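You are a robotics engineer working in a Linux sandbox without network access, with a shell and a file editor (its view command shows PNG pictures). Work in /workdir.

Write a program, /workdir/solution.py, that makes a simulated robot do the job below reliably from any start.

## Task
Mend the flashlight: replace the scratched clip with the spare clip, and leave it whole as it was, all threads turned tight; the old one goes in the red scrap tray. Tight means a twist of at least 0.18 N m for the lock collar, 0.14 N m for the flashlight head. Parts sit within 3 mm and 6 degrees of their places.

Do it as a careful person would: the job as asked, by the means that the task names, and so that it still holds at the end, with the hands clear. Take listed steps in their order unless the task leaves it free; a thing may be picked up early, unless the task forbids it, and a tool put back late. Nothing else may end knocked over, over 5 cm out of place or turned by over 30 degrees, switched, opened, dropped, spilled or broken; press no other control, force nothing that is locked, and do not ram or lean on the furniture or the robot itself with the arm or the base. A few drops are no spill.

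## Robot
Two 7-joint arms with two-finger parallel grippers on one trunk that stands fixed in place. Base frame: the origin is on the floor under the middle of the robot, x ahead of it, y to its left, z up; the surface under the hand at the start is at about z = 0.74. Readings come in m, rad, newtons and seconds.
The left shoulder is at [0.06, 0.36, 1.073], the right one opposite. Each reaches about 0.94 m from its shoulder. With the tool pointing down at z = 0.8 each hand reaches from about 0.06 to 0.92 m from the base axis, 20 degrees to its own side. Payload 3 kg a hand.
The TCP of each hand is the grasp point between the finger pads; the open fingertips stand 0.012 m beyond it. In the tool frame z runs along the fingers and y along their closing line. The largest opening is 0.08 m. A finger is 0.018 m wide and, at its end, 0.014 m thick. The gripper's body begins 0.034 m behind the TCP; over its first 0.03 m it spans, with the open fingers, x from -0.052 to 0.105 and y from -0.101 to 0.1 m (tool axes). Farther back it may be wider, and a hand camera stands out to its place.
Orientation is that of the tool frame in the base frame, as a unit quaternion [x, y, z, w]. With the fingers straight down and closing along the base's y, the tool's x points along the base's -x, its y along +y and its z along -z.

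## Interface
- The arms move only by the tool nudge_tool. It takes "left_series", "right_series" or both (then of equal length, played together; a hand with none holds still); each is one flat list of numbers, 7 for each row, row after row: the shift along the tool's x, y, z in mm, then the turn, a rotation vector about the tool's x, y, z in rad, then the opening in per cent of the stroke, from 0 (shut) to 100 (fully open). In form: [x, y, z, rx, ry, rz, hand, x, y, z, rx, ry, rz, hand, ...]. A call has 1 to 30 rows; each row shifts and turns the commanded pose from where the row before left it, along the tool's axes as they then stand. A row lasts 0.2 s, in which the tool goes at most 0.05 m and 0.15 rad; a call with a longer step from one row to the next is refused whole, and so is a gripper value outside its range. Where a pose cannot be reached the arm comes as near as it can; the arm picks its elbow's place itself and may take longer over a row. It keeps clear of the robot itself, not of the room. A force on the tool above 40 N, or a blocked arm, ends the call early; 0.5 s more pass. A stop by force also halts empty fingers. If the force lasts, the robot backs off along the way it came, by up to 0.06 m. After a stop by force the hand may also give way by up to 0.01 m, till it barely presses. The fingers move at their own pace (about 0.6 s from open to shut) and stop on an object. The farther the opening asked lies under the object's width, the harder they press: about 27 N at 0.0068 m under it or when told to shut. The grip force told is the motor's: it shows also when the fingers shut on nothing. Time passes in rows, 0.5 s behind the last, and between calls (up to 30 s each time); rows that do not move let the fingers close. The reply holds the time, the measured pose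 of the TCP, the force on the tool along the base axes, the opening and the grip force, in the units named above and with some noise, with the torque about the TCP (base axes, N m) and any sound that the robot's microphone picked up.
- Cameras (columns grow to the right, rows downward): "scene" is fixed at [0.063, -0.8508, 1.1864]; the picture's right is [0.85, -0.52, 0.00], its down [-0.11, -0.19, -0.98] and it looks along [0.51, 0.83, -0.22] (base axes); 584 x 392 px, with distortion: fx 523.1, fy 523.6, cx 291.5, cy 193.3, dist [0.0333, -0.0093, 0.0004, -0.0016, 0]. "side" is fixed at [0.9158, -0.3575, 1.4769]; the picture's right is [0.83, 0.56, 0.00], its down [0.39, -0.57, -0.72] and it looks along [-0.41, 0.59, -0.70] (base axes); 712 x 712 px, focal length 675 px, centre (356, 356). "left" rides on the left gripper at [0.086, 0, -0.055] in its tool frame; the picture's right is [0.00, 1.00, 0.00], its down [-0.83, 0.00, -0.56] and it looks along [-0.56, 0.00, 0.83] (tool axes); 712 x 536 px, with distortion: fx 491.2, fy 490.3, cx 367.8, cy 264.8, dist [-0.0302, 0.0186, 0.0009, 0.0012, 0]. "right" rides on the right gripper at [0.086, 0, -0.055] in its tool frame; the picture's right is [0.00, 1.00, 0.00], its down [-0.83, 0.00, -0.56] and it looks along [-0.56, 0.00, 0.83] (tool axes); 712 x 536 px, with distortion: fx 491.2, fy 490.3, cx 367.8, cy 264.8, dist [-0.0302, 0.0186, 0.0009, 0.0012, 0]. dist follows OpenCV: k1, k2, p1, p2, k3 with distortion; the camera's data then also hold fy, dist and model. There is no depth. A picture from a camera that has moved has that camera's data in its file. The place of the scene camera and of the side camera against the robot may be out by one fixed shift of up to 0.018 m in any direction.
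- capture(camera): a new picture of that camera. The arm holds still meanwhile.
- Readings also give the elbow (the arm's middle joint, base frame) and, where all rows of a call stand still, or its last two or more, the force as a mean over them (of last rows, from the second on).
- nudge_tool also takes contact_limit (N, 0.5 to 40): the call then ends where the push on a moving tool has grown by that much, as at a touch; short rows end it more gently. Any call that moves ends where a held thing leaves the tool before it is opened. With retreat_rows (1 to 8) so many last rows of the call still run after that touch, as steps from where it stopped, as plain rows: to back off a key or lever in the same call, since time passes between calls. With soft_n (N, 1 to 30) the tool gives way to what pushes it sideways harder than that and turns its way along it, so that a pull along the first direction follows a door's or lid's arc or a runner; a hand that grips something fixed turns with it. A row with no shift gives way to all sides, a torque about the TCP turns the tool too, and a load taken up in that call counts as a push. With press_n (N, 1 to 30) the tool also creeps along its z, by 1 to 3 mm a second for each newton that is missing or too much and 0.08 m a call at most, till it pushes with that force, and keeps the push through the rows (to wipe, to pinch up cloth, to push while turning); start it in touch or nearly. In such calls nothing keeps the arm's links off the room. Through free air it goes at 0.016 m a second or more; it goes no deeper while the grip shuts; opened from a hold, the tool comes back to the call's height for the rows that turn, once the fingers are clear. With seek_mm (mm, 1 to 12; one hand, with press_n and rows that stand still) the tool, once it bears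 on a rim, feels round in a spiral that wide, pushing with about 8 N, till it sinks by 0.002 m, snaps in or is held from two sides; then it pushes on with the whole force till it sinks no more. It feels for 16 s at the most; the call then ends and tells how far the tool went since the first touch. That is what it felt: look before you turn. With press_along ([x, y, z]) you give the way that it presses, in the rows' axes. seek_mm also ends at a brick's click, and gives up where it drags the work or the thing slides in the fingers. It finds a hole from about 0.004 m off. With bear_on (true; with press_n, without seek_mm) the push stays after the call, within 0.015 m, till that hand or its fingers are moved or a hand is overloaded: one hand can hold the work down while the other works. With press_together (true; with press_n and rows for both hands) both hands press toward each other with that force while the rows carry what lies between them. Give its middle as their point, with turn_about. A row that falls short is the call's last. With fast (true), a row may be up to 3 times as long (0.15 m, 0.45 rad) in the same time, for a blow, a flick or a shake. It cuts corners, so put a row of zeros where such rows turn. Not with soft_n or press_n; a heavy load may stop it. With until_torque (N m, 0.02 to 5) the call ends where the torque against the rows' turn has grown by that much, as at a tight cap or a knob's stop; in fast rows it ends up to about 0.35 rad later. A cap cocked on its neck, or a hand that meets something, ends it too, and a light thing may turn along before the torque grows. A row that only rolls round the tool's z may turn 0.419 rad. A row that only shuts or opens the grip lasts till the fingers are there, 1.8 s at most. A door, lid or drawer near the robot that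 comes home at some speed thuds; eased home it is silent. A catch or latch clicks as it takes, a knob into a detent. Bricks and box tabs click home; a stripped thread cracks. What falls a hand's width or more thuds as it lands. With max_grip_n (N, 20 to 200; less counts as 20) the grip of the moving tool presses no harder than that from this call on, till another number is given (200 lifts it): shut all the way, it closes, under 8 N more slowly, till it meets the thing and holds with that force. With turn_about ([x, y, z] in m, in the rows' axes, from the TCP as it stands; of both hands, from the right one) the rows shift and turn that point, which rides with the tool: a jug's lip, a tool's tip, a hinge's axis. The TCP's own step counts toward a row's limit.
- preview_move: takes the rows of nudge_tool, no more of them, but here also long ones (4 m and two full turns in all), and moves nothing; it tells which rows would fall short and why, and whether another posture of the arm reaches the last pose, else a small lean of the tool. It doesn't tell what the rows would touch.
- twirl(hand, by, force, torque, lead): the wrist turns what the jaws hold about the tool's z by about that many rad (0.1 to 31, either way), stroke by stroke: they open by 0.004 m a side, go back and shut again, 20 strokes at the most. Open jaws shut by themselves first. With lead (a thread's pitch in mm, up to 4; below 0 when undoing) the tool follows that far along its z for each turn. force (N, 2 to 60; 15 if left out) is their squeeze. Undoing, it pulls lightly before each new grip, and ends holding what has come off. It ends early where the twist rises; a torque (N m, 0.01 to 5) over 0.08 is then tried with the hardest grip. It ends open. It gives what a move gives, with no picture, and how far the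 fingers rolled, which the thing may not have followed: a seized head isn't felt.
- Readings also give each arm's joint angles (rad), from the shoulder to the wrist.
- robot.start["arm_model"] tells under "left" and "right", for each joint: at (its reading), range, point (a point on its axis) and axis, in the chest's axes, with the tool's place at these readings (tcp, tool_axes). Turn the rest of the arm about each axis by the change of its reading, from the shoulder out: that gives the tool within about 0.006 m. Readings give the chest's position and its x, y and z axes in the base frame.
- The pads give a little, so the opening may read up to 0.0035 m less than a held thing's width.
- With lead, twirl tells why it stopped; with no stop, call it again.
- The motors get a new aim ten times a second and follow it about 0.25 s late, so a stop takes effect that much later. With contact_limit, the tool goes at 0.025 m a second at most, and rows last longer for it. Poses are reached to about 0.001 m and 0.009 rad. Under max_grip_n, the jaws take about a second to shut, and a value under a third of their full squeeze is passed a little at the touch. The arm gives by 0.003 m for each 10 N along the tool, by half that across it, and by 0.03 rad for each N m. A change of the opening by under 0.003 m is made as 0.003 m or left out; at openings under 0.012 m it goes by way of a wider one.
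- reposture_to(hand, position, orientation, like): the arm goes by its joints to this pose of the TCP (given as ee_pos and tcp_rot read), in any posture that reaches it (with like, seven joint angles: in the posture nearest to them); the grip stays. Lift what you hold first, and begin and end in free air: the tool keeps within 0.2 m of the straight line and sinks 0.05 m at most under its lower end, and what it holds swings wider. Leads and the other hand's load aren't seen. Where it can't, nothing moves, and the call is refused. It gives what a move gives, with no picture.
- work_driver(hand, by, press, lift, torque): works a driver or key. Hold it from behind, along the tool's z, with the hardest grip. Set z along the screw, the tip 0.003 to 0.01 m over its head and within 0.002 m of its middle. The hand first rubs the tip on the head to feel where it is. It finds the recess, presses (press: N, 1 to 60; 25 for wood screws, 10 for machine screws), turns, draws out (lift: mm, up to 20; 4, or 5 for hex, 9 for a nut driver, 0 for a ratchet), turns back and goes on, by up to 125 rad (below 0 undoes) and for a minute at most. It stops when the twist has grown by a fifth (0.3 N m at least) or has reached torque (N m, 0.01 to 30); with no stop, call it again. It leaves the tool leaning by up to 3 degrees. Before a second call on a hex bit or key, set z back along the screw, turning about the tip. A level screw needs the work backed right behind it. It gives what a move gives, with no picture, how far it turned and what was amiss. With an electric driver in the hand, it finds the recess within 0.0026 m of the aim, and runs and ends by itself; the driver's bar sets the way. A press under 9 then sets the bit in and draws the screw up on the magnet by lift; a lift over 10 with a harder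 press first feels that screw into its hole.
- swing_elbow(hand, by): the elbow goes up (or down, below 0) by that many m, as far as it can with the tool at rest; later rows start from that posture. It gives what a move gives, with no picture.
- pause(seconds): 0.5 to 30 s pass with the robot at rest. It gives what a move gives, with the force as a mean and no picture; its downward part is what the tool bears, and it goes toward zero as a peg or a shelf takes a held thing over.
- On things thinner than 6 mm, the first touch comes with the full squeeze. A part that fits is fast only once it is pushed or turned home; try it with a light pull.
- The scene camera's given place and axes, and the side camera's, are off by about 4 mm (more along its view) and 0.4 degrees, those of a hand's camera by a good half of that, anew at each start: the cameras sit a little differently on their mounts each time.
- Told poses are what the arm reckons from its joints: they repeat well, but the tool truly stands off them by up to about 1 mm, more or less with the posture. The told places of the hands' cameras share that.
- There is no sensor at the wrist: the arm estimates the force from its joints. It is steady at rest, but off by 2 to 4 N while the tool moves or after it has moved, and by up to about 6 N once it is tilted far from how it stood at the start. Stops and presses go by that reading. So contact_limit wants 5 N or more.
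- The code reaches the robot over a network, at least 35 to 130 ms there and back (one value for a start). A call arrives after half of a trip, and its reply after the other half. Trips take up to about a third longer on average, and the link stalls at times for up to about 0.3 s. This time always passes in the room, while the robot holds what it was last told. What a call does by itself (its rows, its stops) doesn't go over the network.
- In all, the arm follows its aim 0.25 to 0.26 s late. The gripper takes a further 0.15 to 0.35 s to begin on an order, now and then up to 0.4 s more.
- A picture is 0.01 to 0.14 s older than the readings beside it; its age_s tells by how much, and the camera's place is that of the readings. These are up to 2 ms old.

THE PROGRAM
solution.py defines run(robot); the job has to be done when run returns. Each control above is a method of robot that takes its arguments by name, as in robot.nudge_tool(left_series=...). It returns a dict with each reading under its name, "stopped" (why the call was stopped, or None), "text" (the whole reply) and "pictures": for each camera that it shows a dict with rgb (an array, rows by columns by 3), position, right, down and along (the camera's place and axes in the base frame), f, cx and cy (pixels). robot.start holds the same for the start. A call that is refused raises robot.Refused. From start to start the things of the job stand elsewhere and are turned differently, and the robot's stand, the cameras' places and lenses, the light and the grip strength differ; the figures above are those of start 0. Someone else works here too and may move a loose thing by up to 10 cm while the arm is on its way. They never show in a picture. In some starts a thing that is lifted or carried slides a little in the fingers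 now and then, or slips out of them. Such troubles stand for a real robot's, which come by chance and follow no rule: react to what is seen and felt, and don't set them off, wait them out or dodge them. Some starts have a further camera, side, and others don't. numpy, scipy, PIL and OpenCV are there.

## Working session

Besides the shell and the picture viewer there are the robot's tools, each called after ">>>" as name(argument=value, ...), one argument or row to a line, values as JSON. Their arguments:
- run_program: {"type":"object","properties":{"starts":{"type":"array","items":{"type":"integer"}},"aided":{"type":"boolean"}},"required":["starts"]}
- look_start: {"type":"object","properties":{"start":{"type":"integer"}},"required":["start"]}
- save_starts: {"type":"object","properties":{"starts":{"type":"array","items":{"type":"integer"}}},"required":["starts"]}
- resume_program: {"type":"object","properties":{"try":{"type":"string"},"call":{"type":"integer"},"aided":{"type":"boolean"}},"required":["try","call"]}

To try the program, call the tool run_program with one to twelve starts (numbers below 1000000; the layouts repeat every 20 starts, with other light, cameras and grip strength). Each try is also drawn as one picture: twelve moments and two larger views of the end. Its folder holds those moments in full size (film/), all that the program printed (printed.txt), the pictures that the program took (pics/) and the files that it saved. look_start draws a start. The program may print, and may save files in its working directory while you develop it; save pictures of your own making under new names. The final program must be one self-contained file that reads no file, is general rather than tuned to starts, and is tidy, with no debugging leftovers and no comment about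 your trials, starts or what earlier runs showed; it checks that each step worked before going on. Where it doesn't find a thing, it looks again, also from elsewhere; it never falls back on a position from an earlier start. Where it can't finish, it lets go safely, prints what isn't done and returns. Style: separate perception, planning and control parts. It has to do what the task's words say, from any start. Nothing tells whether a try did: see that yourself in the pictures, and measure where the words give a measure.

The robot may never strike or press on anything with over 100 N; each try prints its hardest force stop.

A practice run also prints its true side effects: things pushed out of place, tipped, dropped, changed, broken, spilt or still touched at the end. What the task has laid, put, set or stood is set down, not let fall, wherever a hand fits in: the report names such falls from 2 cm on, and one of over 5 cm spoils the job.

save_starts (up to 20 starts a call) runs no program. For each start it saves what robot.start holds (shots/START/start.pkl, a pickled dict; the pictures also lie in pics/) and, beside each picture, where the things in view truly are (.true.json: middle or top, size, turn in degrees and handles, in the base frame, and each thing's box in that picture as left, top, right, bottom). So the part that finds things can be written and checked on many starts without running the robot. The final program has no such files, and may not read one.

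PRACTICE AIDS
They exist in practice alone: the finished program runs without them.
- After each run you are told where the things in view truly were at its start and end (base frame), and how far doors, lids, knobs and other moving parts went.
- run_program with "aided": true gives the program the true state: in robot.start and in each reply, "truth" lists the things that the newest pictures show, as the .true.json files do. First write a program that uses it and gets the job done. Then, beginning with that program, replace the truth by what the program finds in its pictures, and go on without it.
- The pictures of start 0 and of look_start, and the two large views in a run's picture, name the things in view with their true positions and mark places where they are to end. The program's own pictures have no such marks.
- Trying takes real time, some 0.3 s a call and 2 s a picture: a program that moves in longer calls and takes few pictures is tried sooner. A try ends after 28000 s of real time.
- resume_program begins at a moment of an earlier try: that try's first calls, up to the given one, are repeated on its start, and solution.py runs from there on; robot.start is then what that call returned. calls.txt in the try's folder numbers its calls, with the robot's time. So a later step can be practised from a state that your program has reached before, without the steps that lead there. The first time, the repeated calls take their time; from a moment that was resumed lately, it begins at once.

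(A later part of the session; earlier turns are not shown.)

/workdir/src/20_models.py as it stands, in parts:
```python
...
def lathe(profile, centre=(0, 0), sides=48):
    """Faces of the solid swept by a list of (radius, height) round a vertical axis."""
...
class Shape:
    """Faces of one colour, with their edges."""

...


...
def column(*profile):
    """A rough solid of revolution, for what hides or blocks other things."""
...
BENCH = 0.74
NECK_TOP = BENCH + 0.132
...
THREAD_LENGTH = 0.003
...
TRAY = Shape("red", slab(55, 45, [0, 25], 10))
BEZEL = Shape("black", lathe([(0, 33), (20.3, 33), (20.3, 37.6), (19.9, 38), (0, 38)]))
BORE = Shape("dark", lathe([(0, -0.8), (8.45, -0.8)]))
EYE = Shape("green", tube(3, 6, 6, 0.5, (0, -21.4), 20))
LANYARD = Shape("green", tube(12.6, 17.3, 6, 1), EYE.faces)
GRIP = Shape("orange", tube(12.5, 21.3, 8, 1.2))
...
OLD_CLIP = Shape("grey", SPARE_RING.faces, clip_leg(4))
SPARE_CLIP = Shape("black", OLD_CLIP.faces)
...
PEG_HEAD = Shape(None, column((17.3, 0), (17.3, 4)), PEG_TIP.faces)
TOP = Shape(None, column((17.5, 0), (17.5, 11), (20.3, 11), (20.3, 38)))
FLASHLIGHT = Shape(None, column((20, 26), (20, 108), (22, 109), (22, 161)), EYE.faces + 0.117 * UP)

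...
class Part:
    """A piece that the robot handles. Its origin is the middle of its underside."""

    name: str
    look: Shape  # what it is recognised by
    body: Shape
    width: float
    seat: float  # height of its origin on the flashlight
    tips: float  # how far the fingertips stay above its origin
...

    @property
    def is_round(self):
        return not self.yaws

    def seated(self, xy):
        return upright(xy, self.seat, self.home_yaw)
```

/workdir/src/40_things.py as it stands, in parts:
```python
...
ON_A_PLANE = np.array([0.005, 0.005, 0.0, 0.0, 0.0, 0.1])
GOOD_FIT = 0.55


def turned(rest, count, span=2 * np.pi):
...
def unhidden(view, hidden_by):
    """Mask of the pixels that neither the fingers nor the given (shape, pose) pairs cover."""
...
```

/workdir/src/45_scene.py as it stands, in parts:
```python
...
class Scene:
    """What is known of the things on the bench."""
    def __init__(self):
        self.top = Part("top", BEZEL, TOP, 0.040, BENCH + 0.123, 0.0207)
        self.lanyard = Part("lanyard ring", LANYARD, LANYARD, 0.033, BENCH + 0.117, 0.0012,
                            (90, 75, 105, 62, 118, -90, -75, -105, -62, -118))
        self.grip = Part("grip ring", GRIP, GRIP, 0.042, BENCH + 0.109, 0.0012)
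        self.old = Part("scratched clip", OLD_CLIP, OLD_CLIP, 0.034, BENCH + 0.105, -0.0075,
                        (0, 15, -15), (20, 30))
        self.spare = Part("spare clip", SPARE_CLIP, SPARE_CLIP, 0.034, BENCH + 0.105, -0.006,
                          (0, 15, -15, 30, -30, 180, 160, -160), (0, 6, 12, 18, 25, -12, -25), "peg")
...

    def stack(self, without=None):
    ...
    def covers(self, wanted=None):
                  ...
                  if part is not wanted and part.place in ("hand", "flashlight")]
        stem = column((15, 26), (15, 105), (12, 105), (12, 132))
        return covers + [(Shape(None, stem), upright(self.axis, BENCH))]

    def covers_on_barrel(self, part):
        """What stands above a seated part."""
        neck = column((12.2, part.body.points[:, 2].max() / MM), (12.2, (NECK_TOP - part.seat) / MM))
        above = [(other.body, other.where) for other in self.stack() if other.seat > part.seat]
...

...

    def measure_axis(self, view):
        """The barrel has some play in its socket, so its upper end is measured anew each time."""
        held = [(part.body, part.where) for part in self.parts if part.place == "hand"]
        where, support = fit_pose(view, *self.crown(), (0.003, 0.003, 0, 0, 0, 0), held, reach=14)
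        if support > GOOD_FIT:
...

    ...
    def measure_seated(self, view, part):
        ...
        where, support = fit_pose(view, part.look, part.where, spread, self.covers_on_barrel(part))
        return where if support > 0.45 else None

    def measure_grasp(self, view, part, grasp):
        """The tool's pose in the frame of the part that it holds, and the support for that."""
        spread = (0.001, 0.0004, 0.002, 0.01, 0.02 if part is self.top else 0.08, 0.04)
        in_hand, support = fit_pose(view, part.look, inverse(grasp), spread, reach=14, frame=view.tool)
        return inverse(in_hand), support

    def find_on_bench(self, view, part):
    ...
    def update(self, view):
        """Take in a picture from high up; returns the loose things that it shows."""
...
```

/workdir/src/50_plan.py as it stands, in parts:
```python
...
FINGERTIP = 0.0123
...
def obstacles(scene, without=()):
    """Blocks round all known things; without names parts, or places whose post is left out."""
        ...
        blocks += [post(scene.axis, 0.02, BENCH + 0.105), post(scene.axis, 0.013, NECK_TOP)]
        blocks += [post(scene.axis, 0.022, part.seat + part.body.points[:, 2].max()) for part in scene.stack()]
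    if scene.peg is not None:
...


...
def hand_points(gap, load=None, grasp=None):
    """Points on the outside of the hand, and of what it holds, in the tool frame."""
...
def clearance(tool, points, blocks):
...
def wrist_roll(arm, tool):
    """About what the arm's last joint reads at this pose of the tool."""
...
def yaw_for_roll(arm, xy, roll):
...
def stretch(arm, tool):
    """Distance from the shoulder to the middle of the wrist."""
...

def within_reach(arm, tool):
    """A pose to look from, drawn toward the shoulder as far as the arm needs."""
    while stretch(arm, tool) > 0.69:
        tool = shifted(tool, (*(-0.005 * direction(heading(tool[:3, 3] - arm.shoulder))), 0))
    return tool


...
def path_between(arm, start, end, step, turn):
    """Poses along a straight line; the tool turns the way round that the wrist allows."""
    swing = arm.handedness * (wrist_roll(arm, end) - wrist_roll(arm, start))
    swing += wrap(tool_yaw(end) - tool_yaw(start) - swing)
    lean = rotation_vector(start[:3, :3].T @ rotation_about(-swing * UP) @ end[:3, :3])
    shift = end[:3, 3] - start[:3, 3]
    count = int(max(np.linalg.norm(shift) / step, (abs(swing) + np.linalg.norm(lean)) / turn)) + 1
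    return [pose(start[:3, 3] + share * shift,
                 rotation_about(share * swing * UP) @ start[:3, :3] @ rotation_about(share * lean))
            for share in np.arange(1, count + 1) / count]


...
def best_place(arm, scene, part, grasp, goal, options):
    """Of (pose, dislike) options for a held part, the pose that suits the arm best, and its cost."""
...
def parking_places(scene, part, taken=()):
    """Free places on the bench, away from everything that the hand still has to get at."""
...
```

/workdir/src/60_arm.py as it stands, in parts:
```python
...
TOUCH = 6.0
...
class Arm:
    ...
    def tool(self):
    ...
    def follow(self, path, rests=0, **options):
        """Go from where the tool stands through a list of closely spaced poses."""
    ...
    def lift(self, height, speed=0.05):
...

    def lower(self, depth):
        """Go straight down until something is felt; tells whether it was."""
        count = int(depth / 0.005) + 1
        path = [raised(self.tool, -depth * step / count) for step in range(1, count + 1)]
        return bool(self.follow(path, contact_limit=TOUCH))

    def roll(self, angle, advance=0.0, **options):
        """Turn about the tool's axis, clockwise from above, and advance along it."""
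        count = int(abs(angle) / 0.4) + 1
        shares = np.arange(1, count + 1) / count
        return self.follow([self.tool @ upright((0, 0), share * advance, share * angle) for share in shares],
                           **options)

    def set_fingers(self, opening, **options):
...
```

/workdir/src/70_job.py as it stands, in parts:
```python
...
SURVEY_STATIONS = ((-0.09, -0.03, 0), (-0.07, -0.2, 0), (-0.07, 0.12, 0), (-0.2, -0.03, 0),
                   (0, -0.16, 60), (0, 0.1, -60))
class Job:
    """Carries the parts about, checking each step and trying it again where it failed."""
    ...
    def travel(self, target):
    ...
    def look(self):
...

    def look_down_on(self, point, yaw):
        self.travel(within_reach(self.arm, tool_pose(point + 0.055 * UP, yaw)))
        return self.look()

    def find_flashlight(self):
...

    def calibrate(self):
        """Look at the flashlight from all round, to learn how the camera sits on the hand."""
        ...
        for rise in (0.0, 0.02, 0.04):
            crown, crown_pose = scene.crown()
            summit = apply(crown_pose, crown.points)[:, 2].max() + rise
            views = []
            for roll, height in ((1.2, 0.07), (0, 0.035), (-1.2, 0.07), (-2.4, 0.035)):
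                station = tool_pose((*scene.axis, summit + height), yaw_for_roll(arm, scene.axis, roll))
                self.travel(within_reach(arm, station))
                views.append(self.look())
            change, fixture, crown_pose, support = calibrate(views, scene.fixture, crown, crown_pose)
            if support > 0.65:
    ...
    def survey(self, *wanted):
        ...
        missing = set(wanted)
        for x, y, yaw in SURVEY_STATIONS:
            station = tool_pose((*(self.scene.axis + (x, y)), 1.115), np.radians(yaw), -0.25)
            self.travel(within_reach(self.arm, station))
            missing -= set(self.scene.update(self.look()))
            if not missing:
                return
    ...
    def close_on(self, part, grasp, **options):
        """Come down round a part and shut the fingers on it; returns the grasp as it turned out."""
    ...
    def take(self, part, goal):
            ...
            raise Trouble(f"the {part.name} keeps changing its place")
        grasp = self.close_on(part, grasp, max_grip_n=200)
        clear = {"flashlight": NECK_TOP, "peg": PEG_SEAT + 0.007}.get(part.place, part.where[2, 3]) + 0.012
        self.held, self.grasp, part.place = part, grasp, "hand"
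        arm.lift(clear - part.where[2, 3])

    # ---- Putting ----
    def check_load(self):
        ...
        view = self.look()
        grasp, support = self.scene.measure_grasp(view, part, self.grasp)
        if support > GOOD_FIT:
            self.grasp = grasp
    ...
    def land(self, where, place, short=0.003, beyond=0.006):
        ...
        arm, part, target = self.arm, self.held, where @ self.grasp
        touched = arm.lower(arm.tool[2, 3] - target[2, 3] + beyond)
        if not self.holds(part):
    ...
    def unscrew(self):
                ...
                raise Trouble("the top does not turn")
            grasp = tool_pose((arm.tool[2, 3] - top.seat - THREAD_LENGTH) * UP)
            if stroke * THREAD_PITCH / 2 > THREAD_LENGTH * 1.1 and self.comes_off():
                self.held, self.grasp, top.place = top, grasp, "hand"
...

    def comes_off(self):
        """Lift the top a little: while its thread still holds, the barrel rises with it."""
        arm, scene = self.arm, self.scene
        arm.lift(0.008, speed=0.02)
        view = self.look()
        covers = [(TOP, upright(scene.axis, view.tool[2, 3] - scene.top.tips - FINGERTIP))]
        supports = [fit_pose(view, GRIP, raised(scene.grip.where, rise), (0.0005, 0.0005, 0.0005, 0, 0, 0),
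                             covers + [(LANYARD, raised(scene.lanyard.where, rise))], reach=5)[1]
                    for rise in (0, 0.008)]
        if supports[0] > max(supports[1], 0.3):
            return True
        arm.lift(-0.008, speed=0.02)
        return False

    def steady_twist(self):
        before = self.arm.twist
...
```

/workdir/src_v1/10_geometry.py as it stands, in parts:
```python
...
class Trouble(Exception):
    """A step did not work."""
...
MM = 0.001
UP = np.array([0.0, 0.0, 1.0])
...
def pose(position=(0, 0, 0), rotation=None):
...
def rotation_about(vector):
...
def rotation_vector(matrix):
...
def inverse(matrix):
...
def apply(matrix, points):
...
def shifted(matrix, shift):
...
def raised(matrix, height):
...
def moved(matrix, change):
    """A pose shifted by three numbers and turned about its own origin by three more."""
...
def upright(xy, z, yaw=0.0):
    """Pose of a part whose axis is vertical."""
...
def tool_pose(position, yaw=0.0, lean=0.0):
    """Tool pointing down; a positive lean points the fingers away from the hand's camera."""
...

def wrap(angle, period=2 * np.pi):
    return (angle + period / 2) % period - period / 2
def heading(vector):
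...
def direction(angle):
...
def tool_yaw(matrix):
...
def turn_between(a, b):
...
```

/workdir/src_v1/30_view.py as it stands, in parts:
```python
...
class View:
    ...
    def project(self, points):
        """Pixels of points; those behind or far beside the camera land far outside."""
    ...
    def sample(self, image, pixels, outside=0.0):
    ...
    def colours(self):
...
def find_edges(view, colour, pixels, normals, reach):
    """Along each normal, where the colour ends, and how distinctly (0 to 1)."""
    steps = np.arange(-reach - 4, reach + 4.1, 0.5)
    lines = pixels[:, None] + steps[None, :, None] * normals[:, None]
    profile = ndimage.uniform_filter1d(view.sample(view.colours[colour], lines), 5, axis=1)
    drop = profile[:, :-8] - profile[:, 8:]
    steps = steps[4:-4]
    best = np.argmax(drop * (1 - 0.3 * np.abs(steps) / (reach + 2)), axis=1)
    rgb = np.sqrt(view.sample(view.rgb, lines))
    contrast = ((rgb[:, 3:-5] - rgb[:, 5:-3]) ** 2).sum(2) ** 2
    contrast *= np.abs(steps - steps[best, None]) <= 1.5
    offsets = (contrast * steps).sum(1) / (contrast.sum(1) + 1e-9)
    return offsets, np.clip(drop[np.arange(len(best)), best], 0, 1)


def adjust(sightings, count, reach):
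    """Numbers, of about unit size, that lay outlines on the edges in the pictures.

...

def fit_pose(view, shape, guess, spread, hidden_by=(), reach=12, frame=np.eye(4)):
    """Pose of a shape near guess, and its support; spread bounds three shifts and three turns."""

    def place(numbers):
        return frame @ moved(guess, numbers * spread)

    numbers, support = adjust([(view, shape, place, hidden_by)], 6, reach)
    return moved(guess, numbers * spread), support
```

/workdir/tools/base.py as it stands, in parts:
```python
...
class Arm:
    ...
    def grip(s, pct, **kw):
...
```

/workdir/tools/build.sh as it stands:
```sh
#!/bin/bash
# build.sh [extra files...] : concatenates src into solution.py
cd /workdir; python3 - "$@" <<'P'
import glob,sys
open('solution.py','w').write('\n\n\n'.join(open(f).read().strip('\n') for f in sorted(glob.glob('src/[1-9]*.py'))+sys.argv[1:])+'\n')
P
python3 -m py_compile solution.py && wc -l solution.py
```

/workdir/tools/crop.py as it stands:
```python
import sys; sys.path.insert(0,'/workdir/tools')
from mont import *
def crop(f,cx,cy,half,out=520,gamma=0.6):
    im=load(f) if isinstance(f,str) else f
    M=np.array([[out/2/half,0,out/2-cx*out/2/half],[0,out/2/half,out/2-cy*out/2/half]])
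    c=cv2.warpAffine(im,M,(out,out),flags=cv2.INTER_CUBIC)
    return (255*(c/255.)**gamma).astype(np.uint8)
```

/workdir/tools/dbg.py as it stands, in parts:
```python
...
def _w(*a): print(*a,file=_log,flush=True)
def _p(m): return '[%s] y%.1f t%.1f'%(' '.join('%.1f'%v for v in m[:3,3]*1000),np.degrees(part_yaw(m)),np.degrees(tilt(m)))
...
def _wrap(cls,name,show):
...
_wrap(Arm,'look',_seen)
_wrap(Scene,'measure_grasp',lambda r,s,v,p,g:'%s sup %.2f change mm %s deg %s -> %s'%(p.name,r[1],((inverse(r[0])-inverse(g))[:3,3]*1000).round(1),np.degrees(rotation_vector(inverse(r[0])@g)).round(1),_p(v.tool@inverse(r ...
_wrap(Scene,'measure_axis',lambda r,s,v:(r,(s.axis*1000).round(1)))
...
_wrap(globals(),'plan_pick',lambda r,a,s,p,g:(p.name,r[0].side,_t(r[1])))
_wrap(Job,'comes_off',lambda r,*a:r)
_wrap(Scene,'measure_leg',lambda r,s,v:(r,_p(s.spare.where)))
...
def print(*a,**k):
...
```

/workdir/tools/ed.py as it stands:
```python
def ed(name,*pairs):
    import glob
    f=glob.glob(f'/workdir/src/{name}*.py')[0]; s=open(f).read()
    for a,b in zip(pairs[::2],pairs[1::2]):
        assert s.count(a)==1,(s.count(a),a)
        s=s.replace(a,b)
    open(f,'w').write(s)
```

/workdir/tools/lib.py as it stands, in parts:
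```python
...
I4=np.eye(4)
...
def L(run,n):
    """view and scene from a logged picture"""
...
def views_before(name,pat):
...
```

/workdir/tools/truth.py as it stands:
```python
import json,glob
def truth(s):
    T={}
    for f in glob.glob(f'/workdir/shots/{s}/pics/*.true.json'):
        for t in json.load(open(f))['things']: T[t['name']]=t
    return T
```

View /workdir/view/a.png

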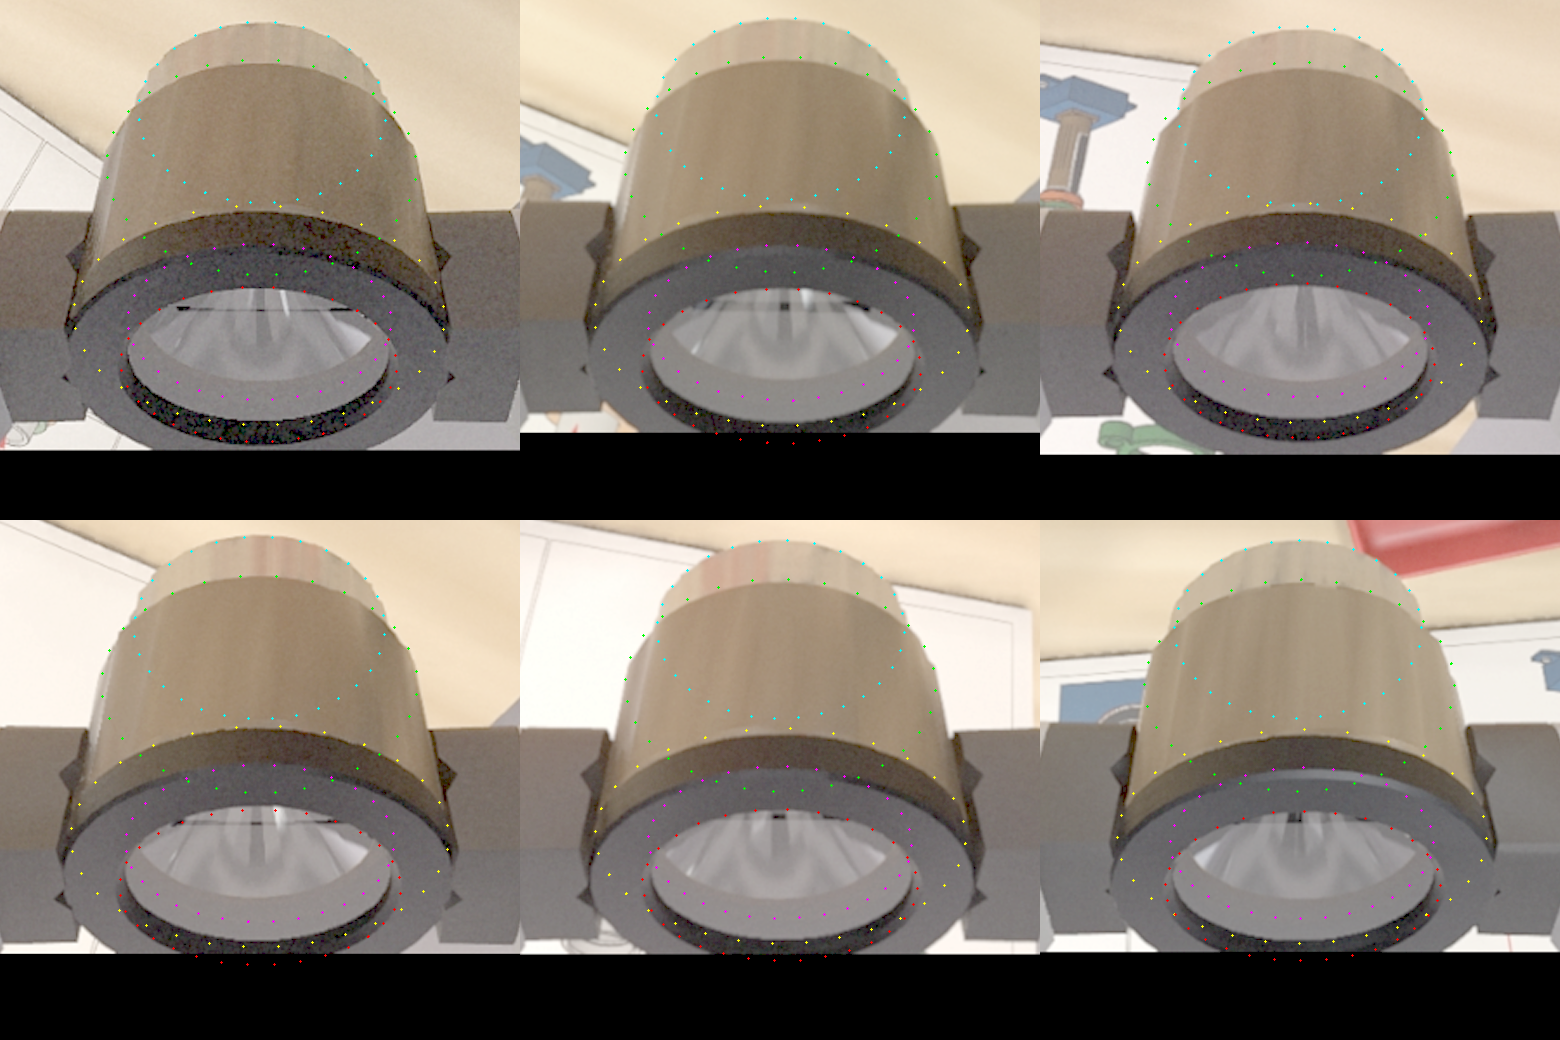

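```bash
cd /workdir/tools; cp -r ../src ../src_v2; python3 - <<'E'
from ed import ed
ed('30','''    """Along each normal, where the colour ends, and how distinctly (0 to 1)."""
    steps = np.arange(-reach - 4, reach + 4.1, 0.5)
    lines = pixels[:, None] + steps[None, :, None] * normals[:, None]
    profile = ndimage.uniform_filter1d(view.sample(view.colours[colour], lines), 5, axis=1)
    drop = profile[:, :-8] - profile[:, 8:]
    steps = steps[4:-4]
    best = np.argmax(drop * (1 - 0.3 * np.abs(steps) / (reach + 2)), axis=1)
    rgb = np.sqrt(view.sample(view.rgb, lines))
''','''    """Along each normal, where the colour ends, and how distinctly (0 to 1).

    Without a colour, as for bright metal, any change in the picture counts.
    """
    steps = np.arange(-reach - 4, reach + 4.1, 0.5)
    lines = pixels[:, None] + steps[None, :, None] * normals[:, None]
    rgb = np.sqrt(view.sample(view.rgb, lines))
    if colour is None:
        profile = ndimage.uniform_filter1d(rgb, 5, axis=1)
        drop = np.tanh(np.linalg.norm(profile[:, :-8] - profile[:, 8:], axis=2) / 3)
    else:
        profile = ndimage.uniform_filter1d(view.sample(view.colours[colour], lines), 5, axis=1)
        drop = profile[:, :-8] - profile[:, 8:]
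    steps = steps[4:-4]
    best = np.argmax(drop * (1 - 0.3 * np.abs(steps) / (reach + 2)), axis=1)
''','''def fit_pose(view, shape, guess, spread, hidden_by=(), reach=12, frame=np.eye(4)):
    """Pose of a shape near guess, and its support; spread bounds three shifts and three turns."""

    def place(numbers):
        return frame @ moved(guess, numbers * spread)

    numbers, support = adjust([(view, shape, place, hidden_by)], 6, reach)
    return moved(guess, numbers * spread), support''','''def fit_pose(views, shape, guess, spread, hidden_by=(), reach=12):
    """Pose of a shape near guess, and its support; spread bounds three shifts and three turns."""

    def place(numbers):
        return moved(guess, numbers * spread)

    numbers, support = adjust([(view, shape, place, hidden_by) for view in views], 6, reach)
    return place(numbers), support''')
import re,glob
for f in glob.glob('../src/[4-9]*.py'):
    s=open(f).read(); open(f,'w').write(s.replace('fit_pose(view,','fit_pose([view],'))
ed('40','''def calibrate(''','''def fit_grasp(view, shapes, grasp):
    """The tool's pose in the frame of a held part, and its support.

    The part may have sunk between the pads, and swung about the line that joins them.
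    """
    spread = np.array([0.0007, 0.0004, 0.002, 0.01, 0.06, 0.03])
    pads = view.tool @ pose((0, 0, 0.008))
    down = pads[:3, :3].T @ -UP
    best, most = grasp, 0.0
    for sunk, swing in SLIDES:
        def place(numbers, start=np.r_[sunk * down, 0, swing, 0]):
            return pads @ moved(np.eye(4), start + numbers * spread) @ inverse(pads) @ view.tool @ inverse(grasp)

        numbers, support = adjust([(view, shape, place, ()) for shape in shapes], 6, 12)
        if support > most + 0.03:
            best, most = inverse(place(numbers)) @ view.tool, support
        if most > 0.9:
            break
    return best, most


def calibrate(''','''GOOD_FIT = 0.55
''','''GOOD_FIT = 0.55
SLIDES = [(sunk, swing) for swing in (0, 0.15, -0.15) for sunk in (0, 0.003, 0.006)]
''')
E
cat > t14.py <<'E'
from lib import *
import time
RIM=Shape("black",lathe([(14.5,35.5),(14.5,38),(19.9,38),(20.3,37.6),(20.3,33)]))
HEAD=Shape(None,column((20,11),(20,33)))
TOPA=Shape(None,column((17.5,0),(17.5,11),(20,11),(20,33),(20.3,33),(20.3,38)))
ANYCLIP=Shape(None,OLD_CLIP.faces)
sets={'top':{'a':[RIM,HEAD,TOPA],'b':[RIM,TOPA]},'spare clip':{'a':[SPARE_CLIP],'b':[SPARE_CLIP,ANYCLIP],'c':[ANYCLIP]},'scratched clip':{'a':[OLD_CLIP],'c':[ANYCLIP]},'lanyard ring':{'a':[LANYARD]},'grip ring':{'a':[GRIP]}}
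rng=np.random.default_rng(0)
for pname in sys.argv[1:]:
  for key,shapes in sets[pname].items():
    res=[]; t0=time.process_time()
    for s in (2,6,7,8,9,11,12,13,14,15,17):
        name=f'021_start{s}'
        for n in views_before(name,'measure_grasp '+pname)[-2:]:
            v,sc=L(name,n); g0,s0=fit_grasp(v,shapes,v.d['grasp'])
            d0=(inverse(g0)-inverse(v.d['grasp']))[:3,3]*1000
            pads=v.tool@pose((0,0,.008)); down=pads[:3,:3].T@-UP
            ch=pads@moved(I4,np.r_[rng.uniform(0,.007)*down,0,rng.uniform(-.2,.2),0])@inverse(pads)
            guess=inverse(inverse(ch)@v.tool@inverse(g0))@v.tool
            g1,s1=fit_grasp(v,shapes,guess); d=(inverse(g1)-inverse(g0))[:3,3]*1000
            res.append((s0,abs(d0[0]),abs(d0[2]),np.degrees(turn_between(g0,v.d['grasp'])),s1,abs(d[0]),abs(d[2]),np.degrees(turn_between(g0,g1))))
    r=np.array(res); print(pname,key,'%.1fs'%((time.process_time()-t0)/len(r)/2),'min sup',r[:,0].min().round(2),r[:,4].min().round(2),'\n  med',np.median(r,0).round(2),'\n  max',r.max(0).round(2))
E
python3 t14.py top "lanyard ring" > /tmp/a.txt & python3 t14.py "spare clip" "scratched clip"; wait; cat /tmp/a.txt
```

```text
spare clip a 0.2s min sup 0.5 0.49 
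  med [0.81 0.11 0.14 0.34 0.83 0.36 0.27 0.46] 
  max [0.99 0.42 0.92 2.78 0.98 1.37 1.   5.91]
spare clip b 0.2s min sup 0.67 0.67 
  med [0.89 0.25 0.28 0.53 0.89 0.21 0.16 0.28] 
  max [1.   0.78 1.08 3.81 1.   0.95 0.68 1.49]
spare clip c 0.1s min sup 0.74 0.75 
  med [0.93 0.18 0.12 0.81 0.93 0.18 0.13 0.28] 
  max [1.   0.54 0.79 3.37 1.   0.72 0.5  1.07]
scratched clip a 0.2s min sup 0.52 0.61 
  med [0.81 0.36 0.35 1.23 0.83 0.86 0.55 0.66] 
  max [0.9  1.3  1.18 4.02 0.88 1.9  1.37 0.85]
scratched clip c 0.2s min sup 0.55 0.64 
  med [0.8  0.14 0.24 0.95 0.83 0.6  0.21 0.74] 
  max [0.88 0.36 1.41 3.96 0.91 2.04 6.24 3.22]
top a 0.3s min sup 0.36 0.36 
  med [0.77 0.71 0.17 0.85 0.76 0.19 0.11 0.16] 
  max [0.82 1.02 0.5  1.6  0.83 0.41 0.87 1.  ]
top b 0.3s min sup 0.3 0.35 
  med [0.77 0.6  0.17 0.79 0.77 0.18 0.11 0.15] 
  max [ 0.85  0.88  0.63  1.43  0.85  4.55  8.45 14.8 ]
lanyard ring a 0.0s min sup 0.88 0.88 
  med [0.97 0.11 0.12 0.31 0.96 0.23 0.19 0.22] 
  max [0.99 0.39 0.24 0.74 0.99 0.72 0.56 0.54]
```

```bash
cd /workdir/tools; cat > t15.py <<'E'
from lib import *
arcs={'ap near':(14.5,38,1,'black',-1),'ap far':(14.5,35.5,-1,'black',-1),'bez':(20.3,33,1,'black',1),'head':(20,11,1,None,1),'collar':(17.5,0,1,None,1)}
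R={k:[] for k in arcs}
for s in (2,6,7,8,9,11,12,13,14,15,17):
    name=f'021_start{s}'
    for n in views_before(name,'measure_grasp top')[1:2]:
        v,sc=L(name,n); w=v.tool@inverse(v.d['grasp']); cam=apply(inverse(w),v.camera[:3,3]); a0=heading(cam)
        for k,(r,z,side,col,out) in arcs.items():
            a=a0+(0 if side>0 else np.pi)+np.radians(np.arange(-40,41,5))
            P=lambda r:v.project(apply(w,np.c_[r*np.cos(a),r*np.sin(a),0*a+z]*MM))
            p=P(r); t=np.gradient(p,axis=0); nn=t[:,::-1]*(1,-1); nn/=np.linalg.norm(nn,axis=1,keepdims=True); d=((P(r+1)-p)*nn).sum(1); nn*=np.sign(d)[:,None]*out
            off,st=find_edges(v,col,p,nn,6); R[k].append((np.median(off),np.median(st),np.median(abs(d))))
for k in R: r=np.array(R[k]); print(k,r[:,0].round(1),'mean %.2f'%r[:,0].mean(),'px/mm r %.1f'%r[:,2].mean(),r[:,1].round(1))
E
python3 t15.py
```

```text
ap near [ 0.9  4.6  0.1  0.2  1.4 -1.8  3.6 -0.8  1.4 -0.5  3.6] mean 1.16 px/mm r 3.6 [0.6 0.2 0.5 0.8 0.4 0.7 0.7 0.7 0.4 0.5 0.4]
ap far [-0.5 -7.1 -0.2  0.5 -1.   1.2 -0.4  0.9 -0.1 -0.3 -0.6] mean -0.71 px/mm r 2.5 [0.4 0.  0.3 0.7 0.4 0.4 0.4 0.7 0.3 0.4 0.3]
bez [-3.6 -3.3 -3.  -2.7 -4.6 -1.2 -2.8 -1.6 -3.4 -1.9 -3.2] mean -2.84 px/mm r 3.9 [0.7 0.9 0.6 0.8 0.7 0.6 0.8 0.7 0.7 0.7 0.8]
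head [-0.9 -0.5 -0.8 -0.5 -2.4  0.5 -0.2  0.9 -0.6  0.4 -0.3] mean -0.41 px/mm r 3.7 [0.9 0.9 0.9 0.9 0.9 0.9 0.9 0.9 0.9 0.9 0.8]
collar [-0.3  0.5 -0.4  0.1 -2.   0.8  0.2  1.3 -0.1  0.6  0.2] mean 0.08 px/mm r 3.5 [0.9 0.8 0.9 0.9 0.9 0.9 0.9 0.9 0.9 0.9 0.9]
```

```bash
cd /workdir/tools; python3 - <<'E'
from ed import ed
ed('10','''def wrap(angle''','''def swung(matrix, pivot, turn):
    """A pose turned by a rotation vector about a point."""
    return pose(pivot, rotation_about(turn)) @ shifted(matrix, -np.asarray(pivot))


def spaced(start, end, step):
    """Values after start up to end, at most step apart."""
    return np.linspace(start, end, int(abs(end - start) / step) + 2)[1:]


def wrap(angle''')
ed('20','''BEZEL = Shape("black", lathe([(0, 33), (20.3, 33), (20.3, 37.6), (19.9, 38), (0, 38)]))
''','''BEZEL = Shape("black", lathe([(0, 33.3), (20.3, 33.3), (20.3, 37.6), (19.9, 38), (0, 38)]))
BEZEL_RIM = Shape("black", lathe([(14.5, 35.4), (14.5, 38), (19.9, 38), (20.3, 37.6), (20.3, 33.6)]))
''','''TOP = Shape(None, column((17.5, 0), (17.5, 11), (20.3, 11), (20.3, 38)))
''','''HEAD = Shape(None, column((19.9, 11), (19.9, 33.6), (20.3, 33.6), (20.3, 38)))
TOP = Shape(None, column((17.5, 0), (17.5, 11)), HEAD.faces)
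CLIP = Shape(None, OLD_CLIP.faces)
BARREL = Shape(None, column((15, 26), (15, 105), (12, 105), (12, 132)))
''','''    """Faces of one colour, with their edges."""''','''    """Faces of one colour, or of none in particular, with their edges."""''',
'''    body: Shape
    width''','''    body: Shape
    details: tuple  # the shapes whose outlines tell its pose from close by
    width''')
ed('45','''        self.top = Part("top", BEZEL, TOP, 0.040, BENCH + 0.123, 0.0207)
        self.lanyard = Part("lanyard ring", LANYARD, LANYARD, 0.033, BENCH + 0.117, 0.0012,
''','''        self.top = Part("top", BEZEL, TOP, (BEZEL_RIM, HEAD, TOP), 0.040, BENCH + 0.123, 0.0207)
        self.lanyard = Part("lanyard ring", LANYARD, LANYARD, (LANYARD,), 0.033, BENCH + 0.117, 0.0018,
''','GRIP, GRIP, 0.042','GRIP, GRIP, (GRIP,), 0.042','OLD_CLIP, OLD_CLIP, 0.034','OLD_CLIP, CLIP, (OLD_CLIP, CLIP), 0.034',
'SPARE_CLIP, SPARE_CLIP, 0.034','SPARE_CLIP, CLIP, (SPARE_CLIP, CLIP), 0.034',
'''        stem = column((15, 26), (15, 105), (12, 105), (12, 132))
        return covers + [(Shape(None, stem), upright(self.axis, BENCH))]
''','''        return covers + [(BARREL, upright(self.axis, BENCH))]
''','''        return where if support > 0.45 else None

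    def measure_grasp(self, view, part, grasp):
        """The tool's pose in the frame of the part that it holds, and the support for that."""
        spread = (0.001, 0.0004, 0.002, 0.01, 0.02 if part is self.top else 0.08, 0.04)
        in_hand, support = fit_pose([view], part.look, inverse(grasp), spread, reach=14, frame=view.tool)
        return inverse(in_hand), support
''','''        if abs(where[2, 3] - part.seat) < 0.002:
            where[2, 3] = part.seat
        return where if support > 0.45 else None

    def barrel_stayed(self, before, after, held):
        """From pictures before and after a small lift: whether the barrel kept its place."""
        toward = heading(before.camera[:2, 3] - self.axis)
        points = []
        for height in np.arange(BENCH + 0.06, NECK_TOP + 0.003, 0.0005):
            rings = [part for part in self.stack(held) if 0 <= height - part.seat < part.height]
            radius = rings[0].width / 2 if rings else 0.015 if height < self.old.seat else 0.012
            points += [(*(self.axis + radius * direction(toward + turn)), height) for turn in np.arange(-6, 7) / 6]
        covers = [(held.body, held.where)]
        return not went_along(before, after, np.array(points), covers)
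''')
ed('20','''    def seated(self, xy):''','''    @property
    def height(self):
        return self.body.points[:, 2].max()

    def seated(self, xy):''')
ed('45','part.body.points[:, 2].max() / MM','part.height / MM')
ed('40','''def calibrate(''','''def went_along(before, after, points, hidden_by):
    """Whether surface points moved with the camera between two pictures, rather than standing still."""
    mask = cv2.erode(unhidden(before, hidden_by), np.ones((9, 9)))
    carried, standing = before.project(points), after.project(points)
    seen = np.minimum(before.sample(mask, carried), before.sample(mask, standing)) > 0.5
    colours = before.sample(before.rgb, carried)
    changes = [np.abs(after.sample(after.rgb, pixels) - colours)[seen].sum() for pixels in (carried, standing)]
    return changes[0] < changes[1]


def calibrate(''')
ed('50','part.seat + part.body.points[:, 2].max()','part.seat + part.height',
'''def within_reach(arm, tool):
    """A pose to look from, drawn toward the shoulder as far as the arm needs."""
    while stretch(arm, tool) > 0.69:
        tool = shifted(tool, (*(-0.005 * direction(heading(tool[:3, 3] - arm.shoulder))), 0))
    return tool
''','''def viewpoint(arm, tool, point, blocks):
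    """A pose to look at a point from, swung toward the shoulder and raised as far as is needed."""
    axis = np.r_[direction(heading(point - arm.shoulder) - np.pi / 2), 0]
    for _ in range(60):
        if stretch(arm, tool) > 0.69:
            tool = swung(tool, point, 0.02 * axis)
        elif clearance(tool, hand_points(arm.gap), blocks) < 0.016:
            tool = raised(tool, 0.005)
        else:
            return tool
    raise Trouble("the hand finds no place to look from")
''','''    """Poses along a straight line; the tool turns the way round that the wrist allows."""
    swing = arm.handedness * (wrist_roll(arm, end) - wrist_roll(arm, start))
    swing += wrap(tool_yaw(end) - tool_yaw(start) - swing)
    lean = rotation_vector(start[:3, :3].T @ rotation_about(-swing * UP) @ end[:3, :3])
    shift = end[:3, 3] - start[:3, 3]
    count = int(max(np.linalg.norm(shift) / step, (abs(swing) + np.linalg.norm(lean)) / turn)) + 1
    return [pose(start[:3, 3] + share * shift,
                 rotation_about(share * swing * UP) @ start[:3, :3] @ rotation_about(share * lean))
            for share in np.arange(1, count + 1) / count]
''','''    """Poses along a straight line; the tool rolls the way round that the wrist allows."""
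    normal = np.cross(start[:3, 2], end[:3, 2])
    lean = normal / np.sinc(np.arctan2(np.linalg.norm(normal), start[:3, 2] @ end[:3, 2]) / np.pi)
    roll = arm.handedness * (wrist_roll(arm, start) - wrist_roll(arm, end))
    roll += wrap(heading(end[:3, 0] @ rotation_about(lean) @ start[:3, :3]) - roll)
    shift = end[:3, 3] - start[:3, 3]
    rows = max(np.linalg.norm(shift) / step, np.hypot(roll, np.linalg.norm(lean)) / turn)
    return [moved(start, share * np.r_[shift, lean]) @ upright((0, 0), 0, share * roll)
            for share in spaced(0, rows + 1e-9, 1) / (rows + 1e-9)]
''')
ed('60','''    def lower(self, depth):
        """Go straight down until something is felt; tells whether it was."""
        count = int(depth / 0.005) + 1
        path = [raised(self.tool, -depth * step / count) for step in range(1, count + 1)]
        return bool(self.follow(path, contact_limit=TOUCH))
''','''    def lower(self, depth, creep=0.0):
        """Go straight down, the last stretch at a creep, until something is felt; tells whether it was."""
        depths = [*spaced(0, depth - creep, 0.005), *(spaced(depth - creep, depth, 0.002) if creep else ())]
        return bool(self.follow([raised(self.tool, -step) for step in depths], contact_limit=TOUCH))
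''','''        count = int(abs(angle) / 0.4) + 1
        shares = np.arange(1, count + 1) / count
        return self.follow([self.tool @ upright((0, 0), share * advance, share * angle) for share in shares],
                           **options)
''','''        path = [self.tool @ upright((0, 0), advance * turn / angle, turn) for turn in spaced(0, angle, 0.4)]
        return self.follow(path, **options)
''')
ed('70','''    def look_down_on(self, point, yaw):
        self.travel(within_reach(self.arm, tool_pose(point + 0.055 * UP, yaw)))
        return self.look()
''','''    def look_down_on(self, point, yaw, height=0.055, lean=0.0):
        tool = tool_pose(point + height * UP, yaw, lean)
        self.travel(viewpoint(self.arm, tool, point, obstacles(self.scene)))
        return self.look()

    def look_round(self, rise=0.0):
        """Pictures of the flashlight from four sides."""
        summit = self.scene.summit()
        return [self.look_down_on(summit, yaw_for_roll(self.arm, summit, roll), height + rise)
                for roll, height in ((1.2, 0.07), (0, 0.035), (-1.2, 0.07), (-2.4, 0.035))]

    def overviews(self):
        """Pictures of the bench from high up, from one place after another."""
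        for x, y, yaw in SURVEY_STATIONS:
            point = np.r_[self.scene.axis + (x, y), BENCH]
            yield self.look_down_on(point, np.radians(yaw), 0.375, -0.25)
''','''            crown, crown_pose = scene.crown()
            summit = apply(crown_pose, crown.points)[:, 2].max() + rise
            views = []
            for roll, height in ((1.2, 0.07), (0, 0.035), (-1.2, 0.07), (-2.4, 0.035)):
                station = tool_pose((*scene.axis, summit + height), yaw_for_roll(arm, scene.axis, roll))
                self.travel(within_reach(arm, station))
                views.append(self.look())
''','''            views = self.look_round(rise)
            crown, crown_pose = scene.crown()
''','''        for x, y, yaw in SURVEY_STATIONS:
            station = tool_pose((*(self.scene.axis + (x, y)), 1.115), np.radians(yaw), -0.25)
            self.travel(within_reach(self.arm, station))
            missing -= set(self.scene.update(self.look()))
''','''        for view in self.overviews():
            missing -= set(self.scene.update(view))
''','''        crown, crown_pose = scene.crown()
        view = self.look_down_on(apply(crown_pose, (0, 0, crown.points[:, 2].max())), yaw)
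''','''        view = self.look_down_on(scene.summit(), yaw)
''','''        grasp = self.close_on(part, grasp, max_grip_n=200)
''','''        grasp = self.close_on(part, grasp, max_grip_n=200)
        if part.place == "flashlight" and not self.comes_off(part):
            part.tips += 0.0005
            raise Trouble(f"the barrel rises with the {part.name}")
''','''        arm.lift(clear - part.where[2, 3])
''','''        arm.lift(clear - (arm.tool @ inverse(grasp))[2, 3])

    def comes_off(self, part):
        """Lift a part a little; if the loose barrel rises with it, set both down again."""
        before = self.look()
        self.arm.lift(0.008, speed=0.02)
        free = self.scene.barrel_stayed(before, self.look(), part)
        if not free:
            self.arm.lift(-0.008, speed=0.02)
        return free
''','''        grasp, support = self.scene.measure_grasp(view, part, self.grasp)
''','''        grasp, support = fit_grasp(view, part.details, self.grasp)
''','target[2, 3] + beyond)','target[2, 3] + beyond, beyond + 0.006)',
'''and self.comes_off():''','''and self.comes_off(top):''','''    def comes_off(self):
        """Lift the top a little: while its thread still holds, the barrel rises with it."""
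        arm, scene = self.arm, self.scene
        arm.lift(0.008, speed=0.02)
        view = self.look()
        covers = [(TOP, upright(scene.axis, view.tool[2, 3] - scene.top.tips - FINGERTIP))]
        supports = [fit_pose([view], GRIP, raised(scene.grip.where, rise), (0.0005, 0.0005, 0.0005, 0, 0, 0),
                             covers + [(LANYARD, raised(scene.lanyard.where, rise))], reach=5)[1]
                    for rise in (0, 0.008)]
        if supports[0] > max(supports[1], 0.3):
            return True
        arm.lift(-0.008, speed=0.02)
        return False

''','','''            grasp = tool_pose((arm.tool[2, 3] - top.seat - THREAD_LENGTH) * UP)
''','''            top.where = upright(scene.axis, top.seat + THREAD_LENGTH, tool_yaw(arm.tool))
            grasp = tool_pose((arm.tool[2, 3] - top.where[2, 3]) * UP)
''')
ed('45','''    def measure_axis(''','''    def summit(self):
        crown, where = self.crown()
        return apply(where, (0, 0, crown.points[:, 2].max()))

    def measure_axis(''')
E
python3 - <<'E'
s=open('/workdir/tools/dbg.py').read()
a=s.index("_wrap(Scene,'measure_grasp'"); b=s.index('\n',a)
s=s[:a]+"""_wrap(globals(),'fit_grasp',lambda r,v,p,g:'%s sup %.2f change mm %s deg %s -> %s'%(_job[0].held.name,r[1],((inverse(r[0])-inverse(g))[:3,3]*1000).round(1),np.degrees(rotation_vector(inverse(r[0])@g)).round(1),_p(v.tool@inverse(r[0]))))"""+s[b:]
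s=s.replace("_wrap(Job,'comes_off',lambda r,*a:r)","_wrap(Job,'comes_off',lambda r,s,p:(p.name,r))")
open('/workdir/tools/dbg.py','w').write(s)
E
cat > drop.py <<'E'
# ---- development: drop every part on its way and take pictures of it ----
def _run(robot):
    job=Job(robot); sc=job.scene; job.find_flashlight()
    rng=np.random.default_rng(int(abs(sc.axis[0]*1e7+sc.axis[1]*1e8))%100000)
    global THREAD_LENGTH
    orig=job.regrip; n=[0]
    def regrip(*a,**k):
        n[0]+=1
        if n[0]==4: _w('NEG',job.comes_off(sc.top))
        orig(*a,**k)
    job.regrip=regrip
    for part in (sc.top,sc.lanyard,sc.grip,sc.old,sc.spare):
        try:
            job.take(part,'bench' if part is not sc.old else 'tray'); arm=job.arm
            where,_=best_place(arm,sc,part,job.grasp,'bench',[(raised(w,.06),d) for w,d in parking_places(sc,part)])
            h=rng.choice([.0,.03,.07]); share=rng.uniform(.35,1)
            t=raised(where@job.grasp,h+(.02 if part in (sc.old,sc.spare) else -.02))
            if part in (sc.old,sc.lanyard): t[:2,3]=sc.axis+share*(t[:2,3]-sc.axis); t[2,3]=max(t[2,3],.9 if share<.9 else 0)
            job.travel(t); arm.set_fingers(arm.gap+.003); arm.set_fingers(.056); job.held=None; part.place='lost'; arm.lift(.05)
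            for k,v in zip(range(2),job.overviews()): sc.update(v)
            tr=_T.get('flashlight head' if part is sc.top else part.name); _w('DROP',part.name,round(t[2,3],3),tr)
            if tr and tr['centre'][2]>.73:
                p=np.array(tr['centre'])
                for roll in (0,-1.6): job.look_down_on(p,yaw_for_roll(arm,p,roll),.075); _w('CLOSE',part.name)
                part.place='bench'; part.where=upright(p,BENCH+(.056 if part in (sc.old,sc.spare) else 0))
                sc.find_part=lambda v,p,f=Scene.find_part:p.place=='peg' and f(sc,v,p)
        except Trouble as e:
            print('trouble',e); job.held=None; part.place='lost'; job.arm.set_fingers(.056); job.arm.lift(.05)
E
cd ..; tools/build.sh tools/dbg.py tools/drop.py; cd tools; sed -i 's/^RIM=.*//; s/^HEAD=.*//; s/\[RIM,HEAD,TOPA\],.b.:\[RIM,TOPA\]/[BEZEL_RIM,HEAD,TOP]/' t14.py; python3 t14.py top; python3 - <<'E'
from lib import *
class A: handedness=-1; shoulder=np.array([.06,-.36,1.073]); gap=.048
a=tool_pose((.805,-.137,.875),np.radians(-37)); b=tool_pose((.862,-.12,.87),np.radians(163),np.radians(-25))
P=path_between(A,a,b,.03,.13); print(len(P),np.abs(P[-1]-b).max(),[round(stretch(A,p),3) for p in P[::4]],[round(wrist_roll(A,p),2) for p in P[::4]],max(turn_between(p,q) for p,q in zip(P,P[1:])),len(path_between(A,a,a,.03,.13)))
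E
```

```text
1627 solution.py
top a 0.2s min sup 0.38 0.37 
  med [0.89 0.46 0.18 0.28 0.89 0.25 0.16 0.16] 
  max [0.97 0.64 0.51 0.84 0.96 0.54 1.42 2.02]
28 2.220446049250313e-16 [np.float64(0.689), np.float64(0.687), np.float64(0.685), np.float64(0.684), np.float64(0.684), np.float64(0.683), np.float64(0.684)] [np.float64(0.81), np.float64(0.31), np.float64(-0.18), np.float64(-0.68), np.float64(-1.19), np.float64(-1.71), np.float64(-2.21)] 0.12563530411171994 1
```

```bash
cd /workdir/tools; cat > t16.py <<'E'
from lib import *
for key,shapes in {'black':[BEZEL_RIM,HEAD,TOP],'any':[Shape(None,BEZEL_RIM.faces),HEAD,TOP],'any14.7':[Shape(None,lathe([(14.3, 35.4), (14.3, 38), (19.9, 38), (20.3, 37.6), (20.3, 33.6)])),HEAD,TOP]}.items():
    R=[]
    for s in (2,6,7,8,9,11,12,13,14,15,17):
        name=f'021_start{s}'
        for n in views_before(name,'measure_grasp top')[1:2]:
            v,sc=L(name,n); g,sup=fit_grasp(v,shapes,v.d['grasp']); R.append([sup,*((inverse(g)-inverse(v.d['grasp']))[:3,3]*1000),np.degrees(rotation_vector(inverse(g)@v.d['grasp']))[1]])
    R=np.array(R); print(key,R[:,0].round(2),'\n mean',R.mean(0).round(2),'std',R.std(0).round(2))
E
python3 t16.py
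```

```text
black [0.92 0.38 0.89 0.94 0.92 0.91 0.89 0.95 0.91 0.97 0.79] 
 mean [ 0.86  0.35  0.02 -0.3  -0.03] std [0.16 0.19 0.09 0.2  0.3 ]
any [0.95 0.69 0.93 0.95 0.92 0.95 0.9  0.96 0.96 0.97 0.82] 
 mean [ 0.91  0.41  0.03 -0.4  -0.16] std [0.08 0.2  0.11 0.14 0.12]
any14.7 [0.97 0.68 0.92 0.95 0.92 0.96 0.89 0.94 0.94 0.98 0.84] 
 mean [ 0.91  0.45  0.04 -0.5  -0.29] std [0.08 0.18 0.1  0.14 0.15]
```

```bash
cd /workdir/tools; cat > t16.py <<'E'
from lib import *
def mk(ap,hr,cr,br,hz=11,bz=33.6):
    H=Shape(None,column((hr,hz),(hr,bz),(br,bz),(br,38))); return [Shape(None,lathe([(ap,35.4),(ap,38),(br-.4,38),(br,37.6),(br,bz)])),H,Shape(None,column((cr,0),(cr,hz)),H.faces)]
for key in [(14.7,20,17.6,20.4,11.2,33.8),(14.7,20.1,17.7,20.4,11.3,33.8),(14.8,20,17.5,20.3,11.1,33.6),(14.6,20.2,17.7,20.5,11.4,34)]:
    R=[]; shapes=mk(*key)
    for s in (2,6,7,8,9,11,12,13,14,15,17):
        name=f'021_start{s}'
        for n in views_before(name,'measure_grasp top')[0:2]:
            v,sc=L(name,n); g,sup=fit_grasp(v,shapes,v.d['grasp']); R.append([sup,*((inverse(g)-inverse(v.d['grasp']))[:3,3]*1000),np.degrees(rotation_vector(inverse(g)@v.d['grasp']))[1]])
    R=np.array(R); print(key,R[:,0].min().round(2),'mean',R.mean(0).round(2),'std',R.std(0).round(2))
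E
python3 t16.py
```

```text
(14.7, 20, 17.6, 20.4, 11.2, 33.8) 0.73 mean [ 0.89  0.1   0.03 -0.37 -0.17] std [0.06 0.26 0.11 0.26 0.29]
(14.7, 20.1, 17.7, 20.4, 11.3, 33.8) 0.74 mean [ 0.9  -0.01  0.02 -0.33 -0.23] std [0.06 0.26 0.11 0.27 0.31]
(14.8, 20, 17.5, 20.3, 11.1, 33.6) 0.72 mean [ 0.89  0.16  0.02 -0.36  0.03] std [0.06 0.26 0.11 0.23 0.25]
(14.6, 20.2, 17.7, 20.5, 11.4, 34) 0.74 mean [ 0.9  -0.06  0.02 -0.34 -0.4 ] std [0.06 0.26 0.11 0.28 0.32]
```

```bash
cd /workdir/tools; python3 - <<'E'
from ed import ed
ed('20','BEZEL_RIM = Shape("black", lathe([(14.5, 35.4), (14.5, 38),','BEZEL_RIM = Shape(None, lathe([(14.8, 35.4), (14.8, 38),','column((19.9, 11), (19.9, 33.6),','column((20, 11.1), (20, 33.6),','column((17.5, 0), (17.5, 11)), HEAD','column((17.6, 0), (17.6, 11.1)), HEAD')
E
cd ..; tools/build.sh tools/dbg.py tools/drop.py
```

```text
1627 solution.py
```

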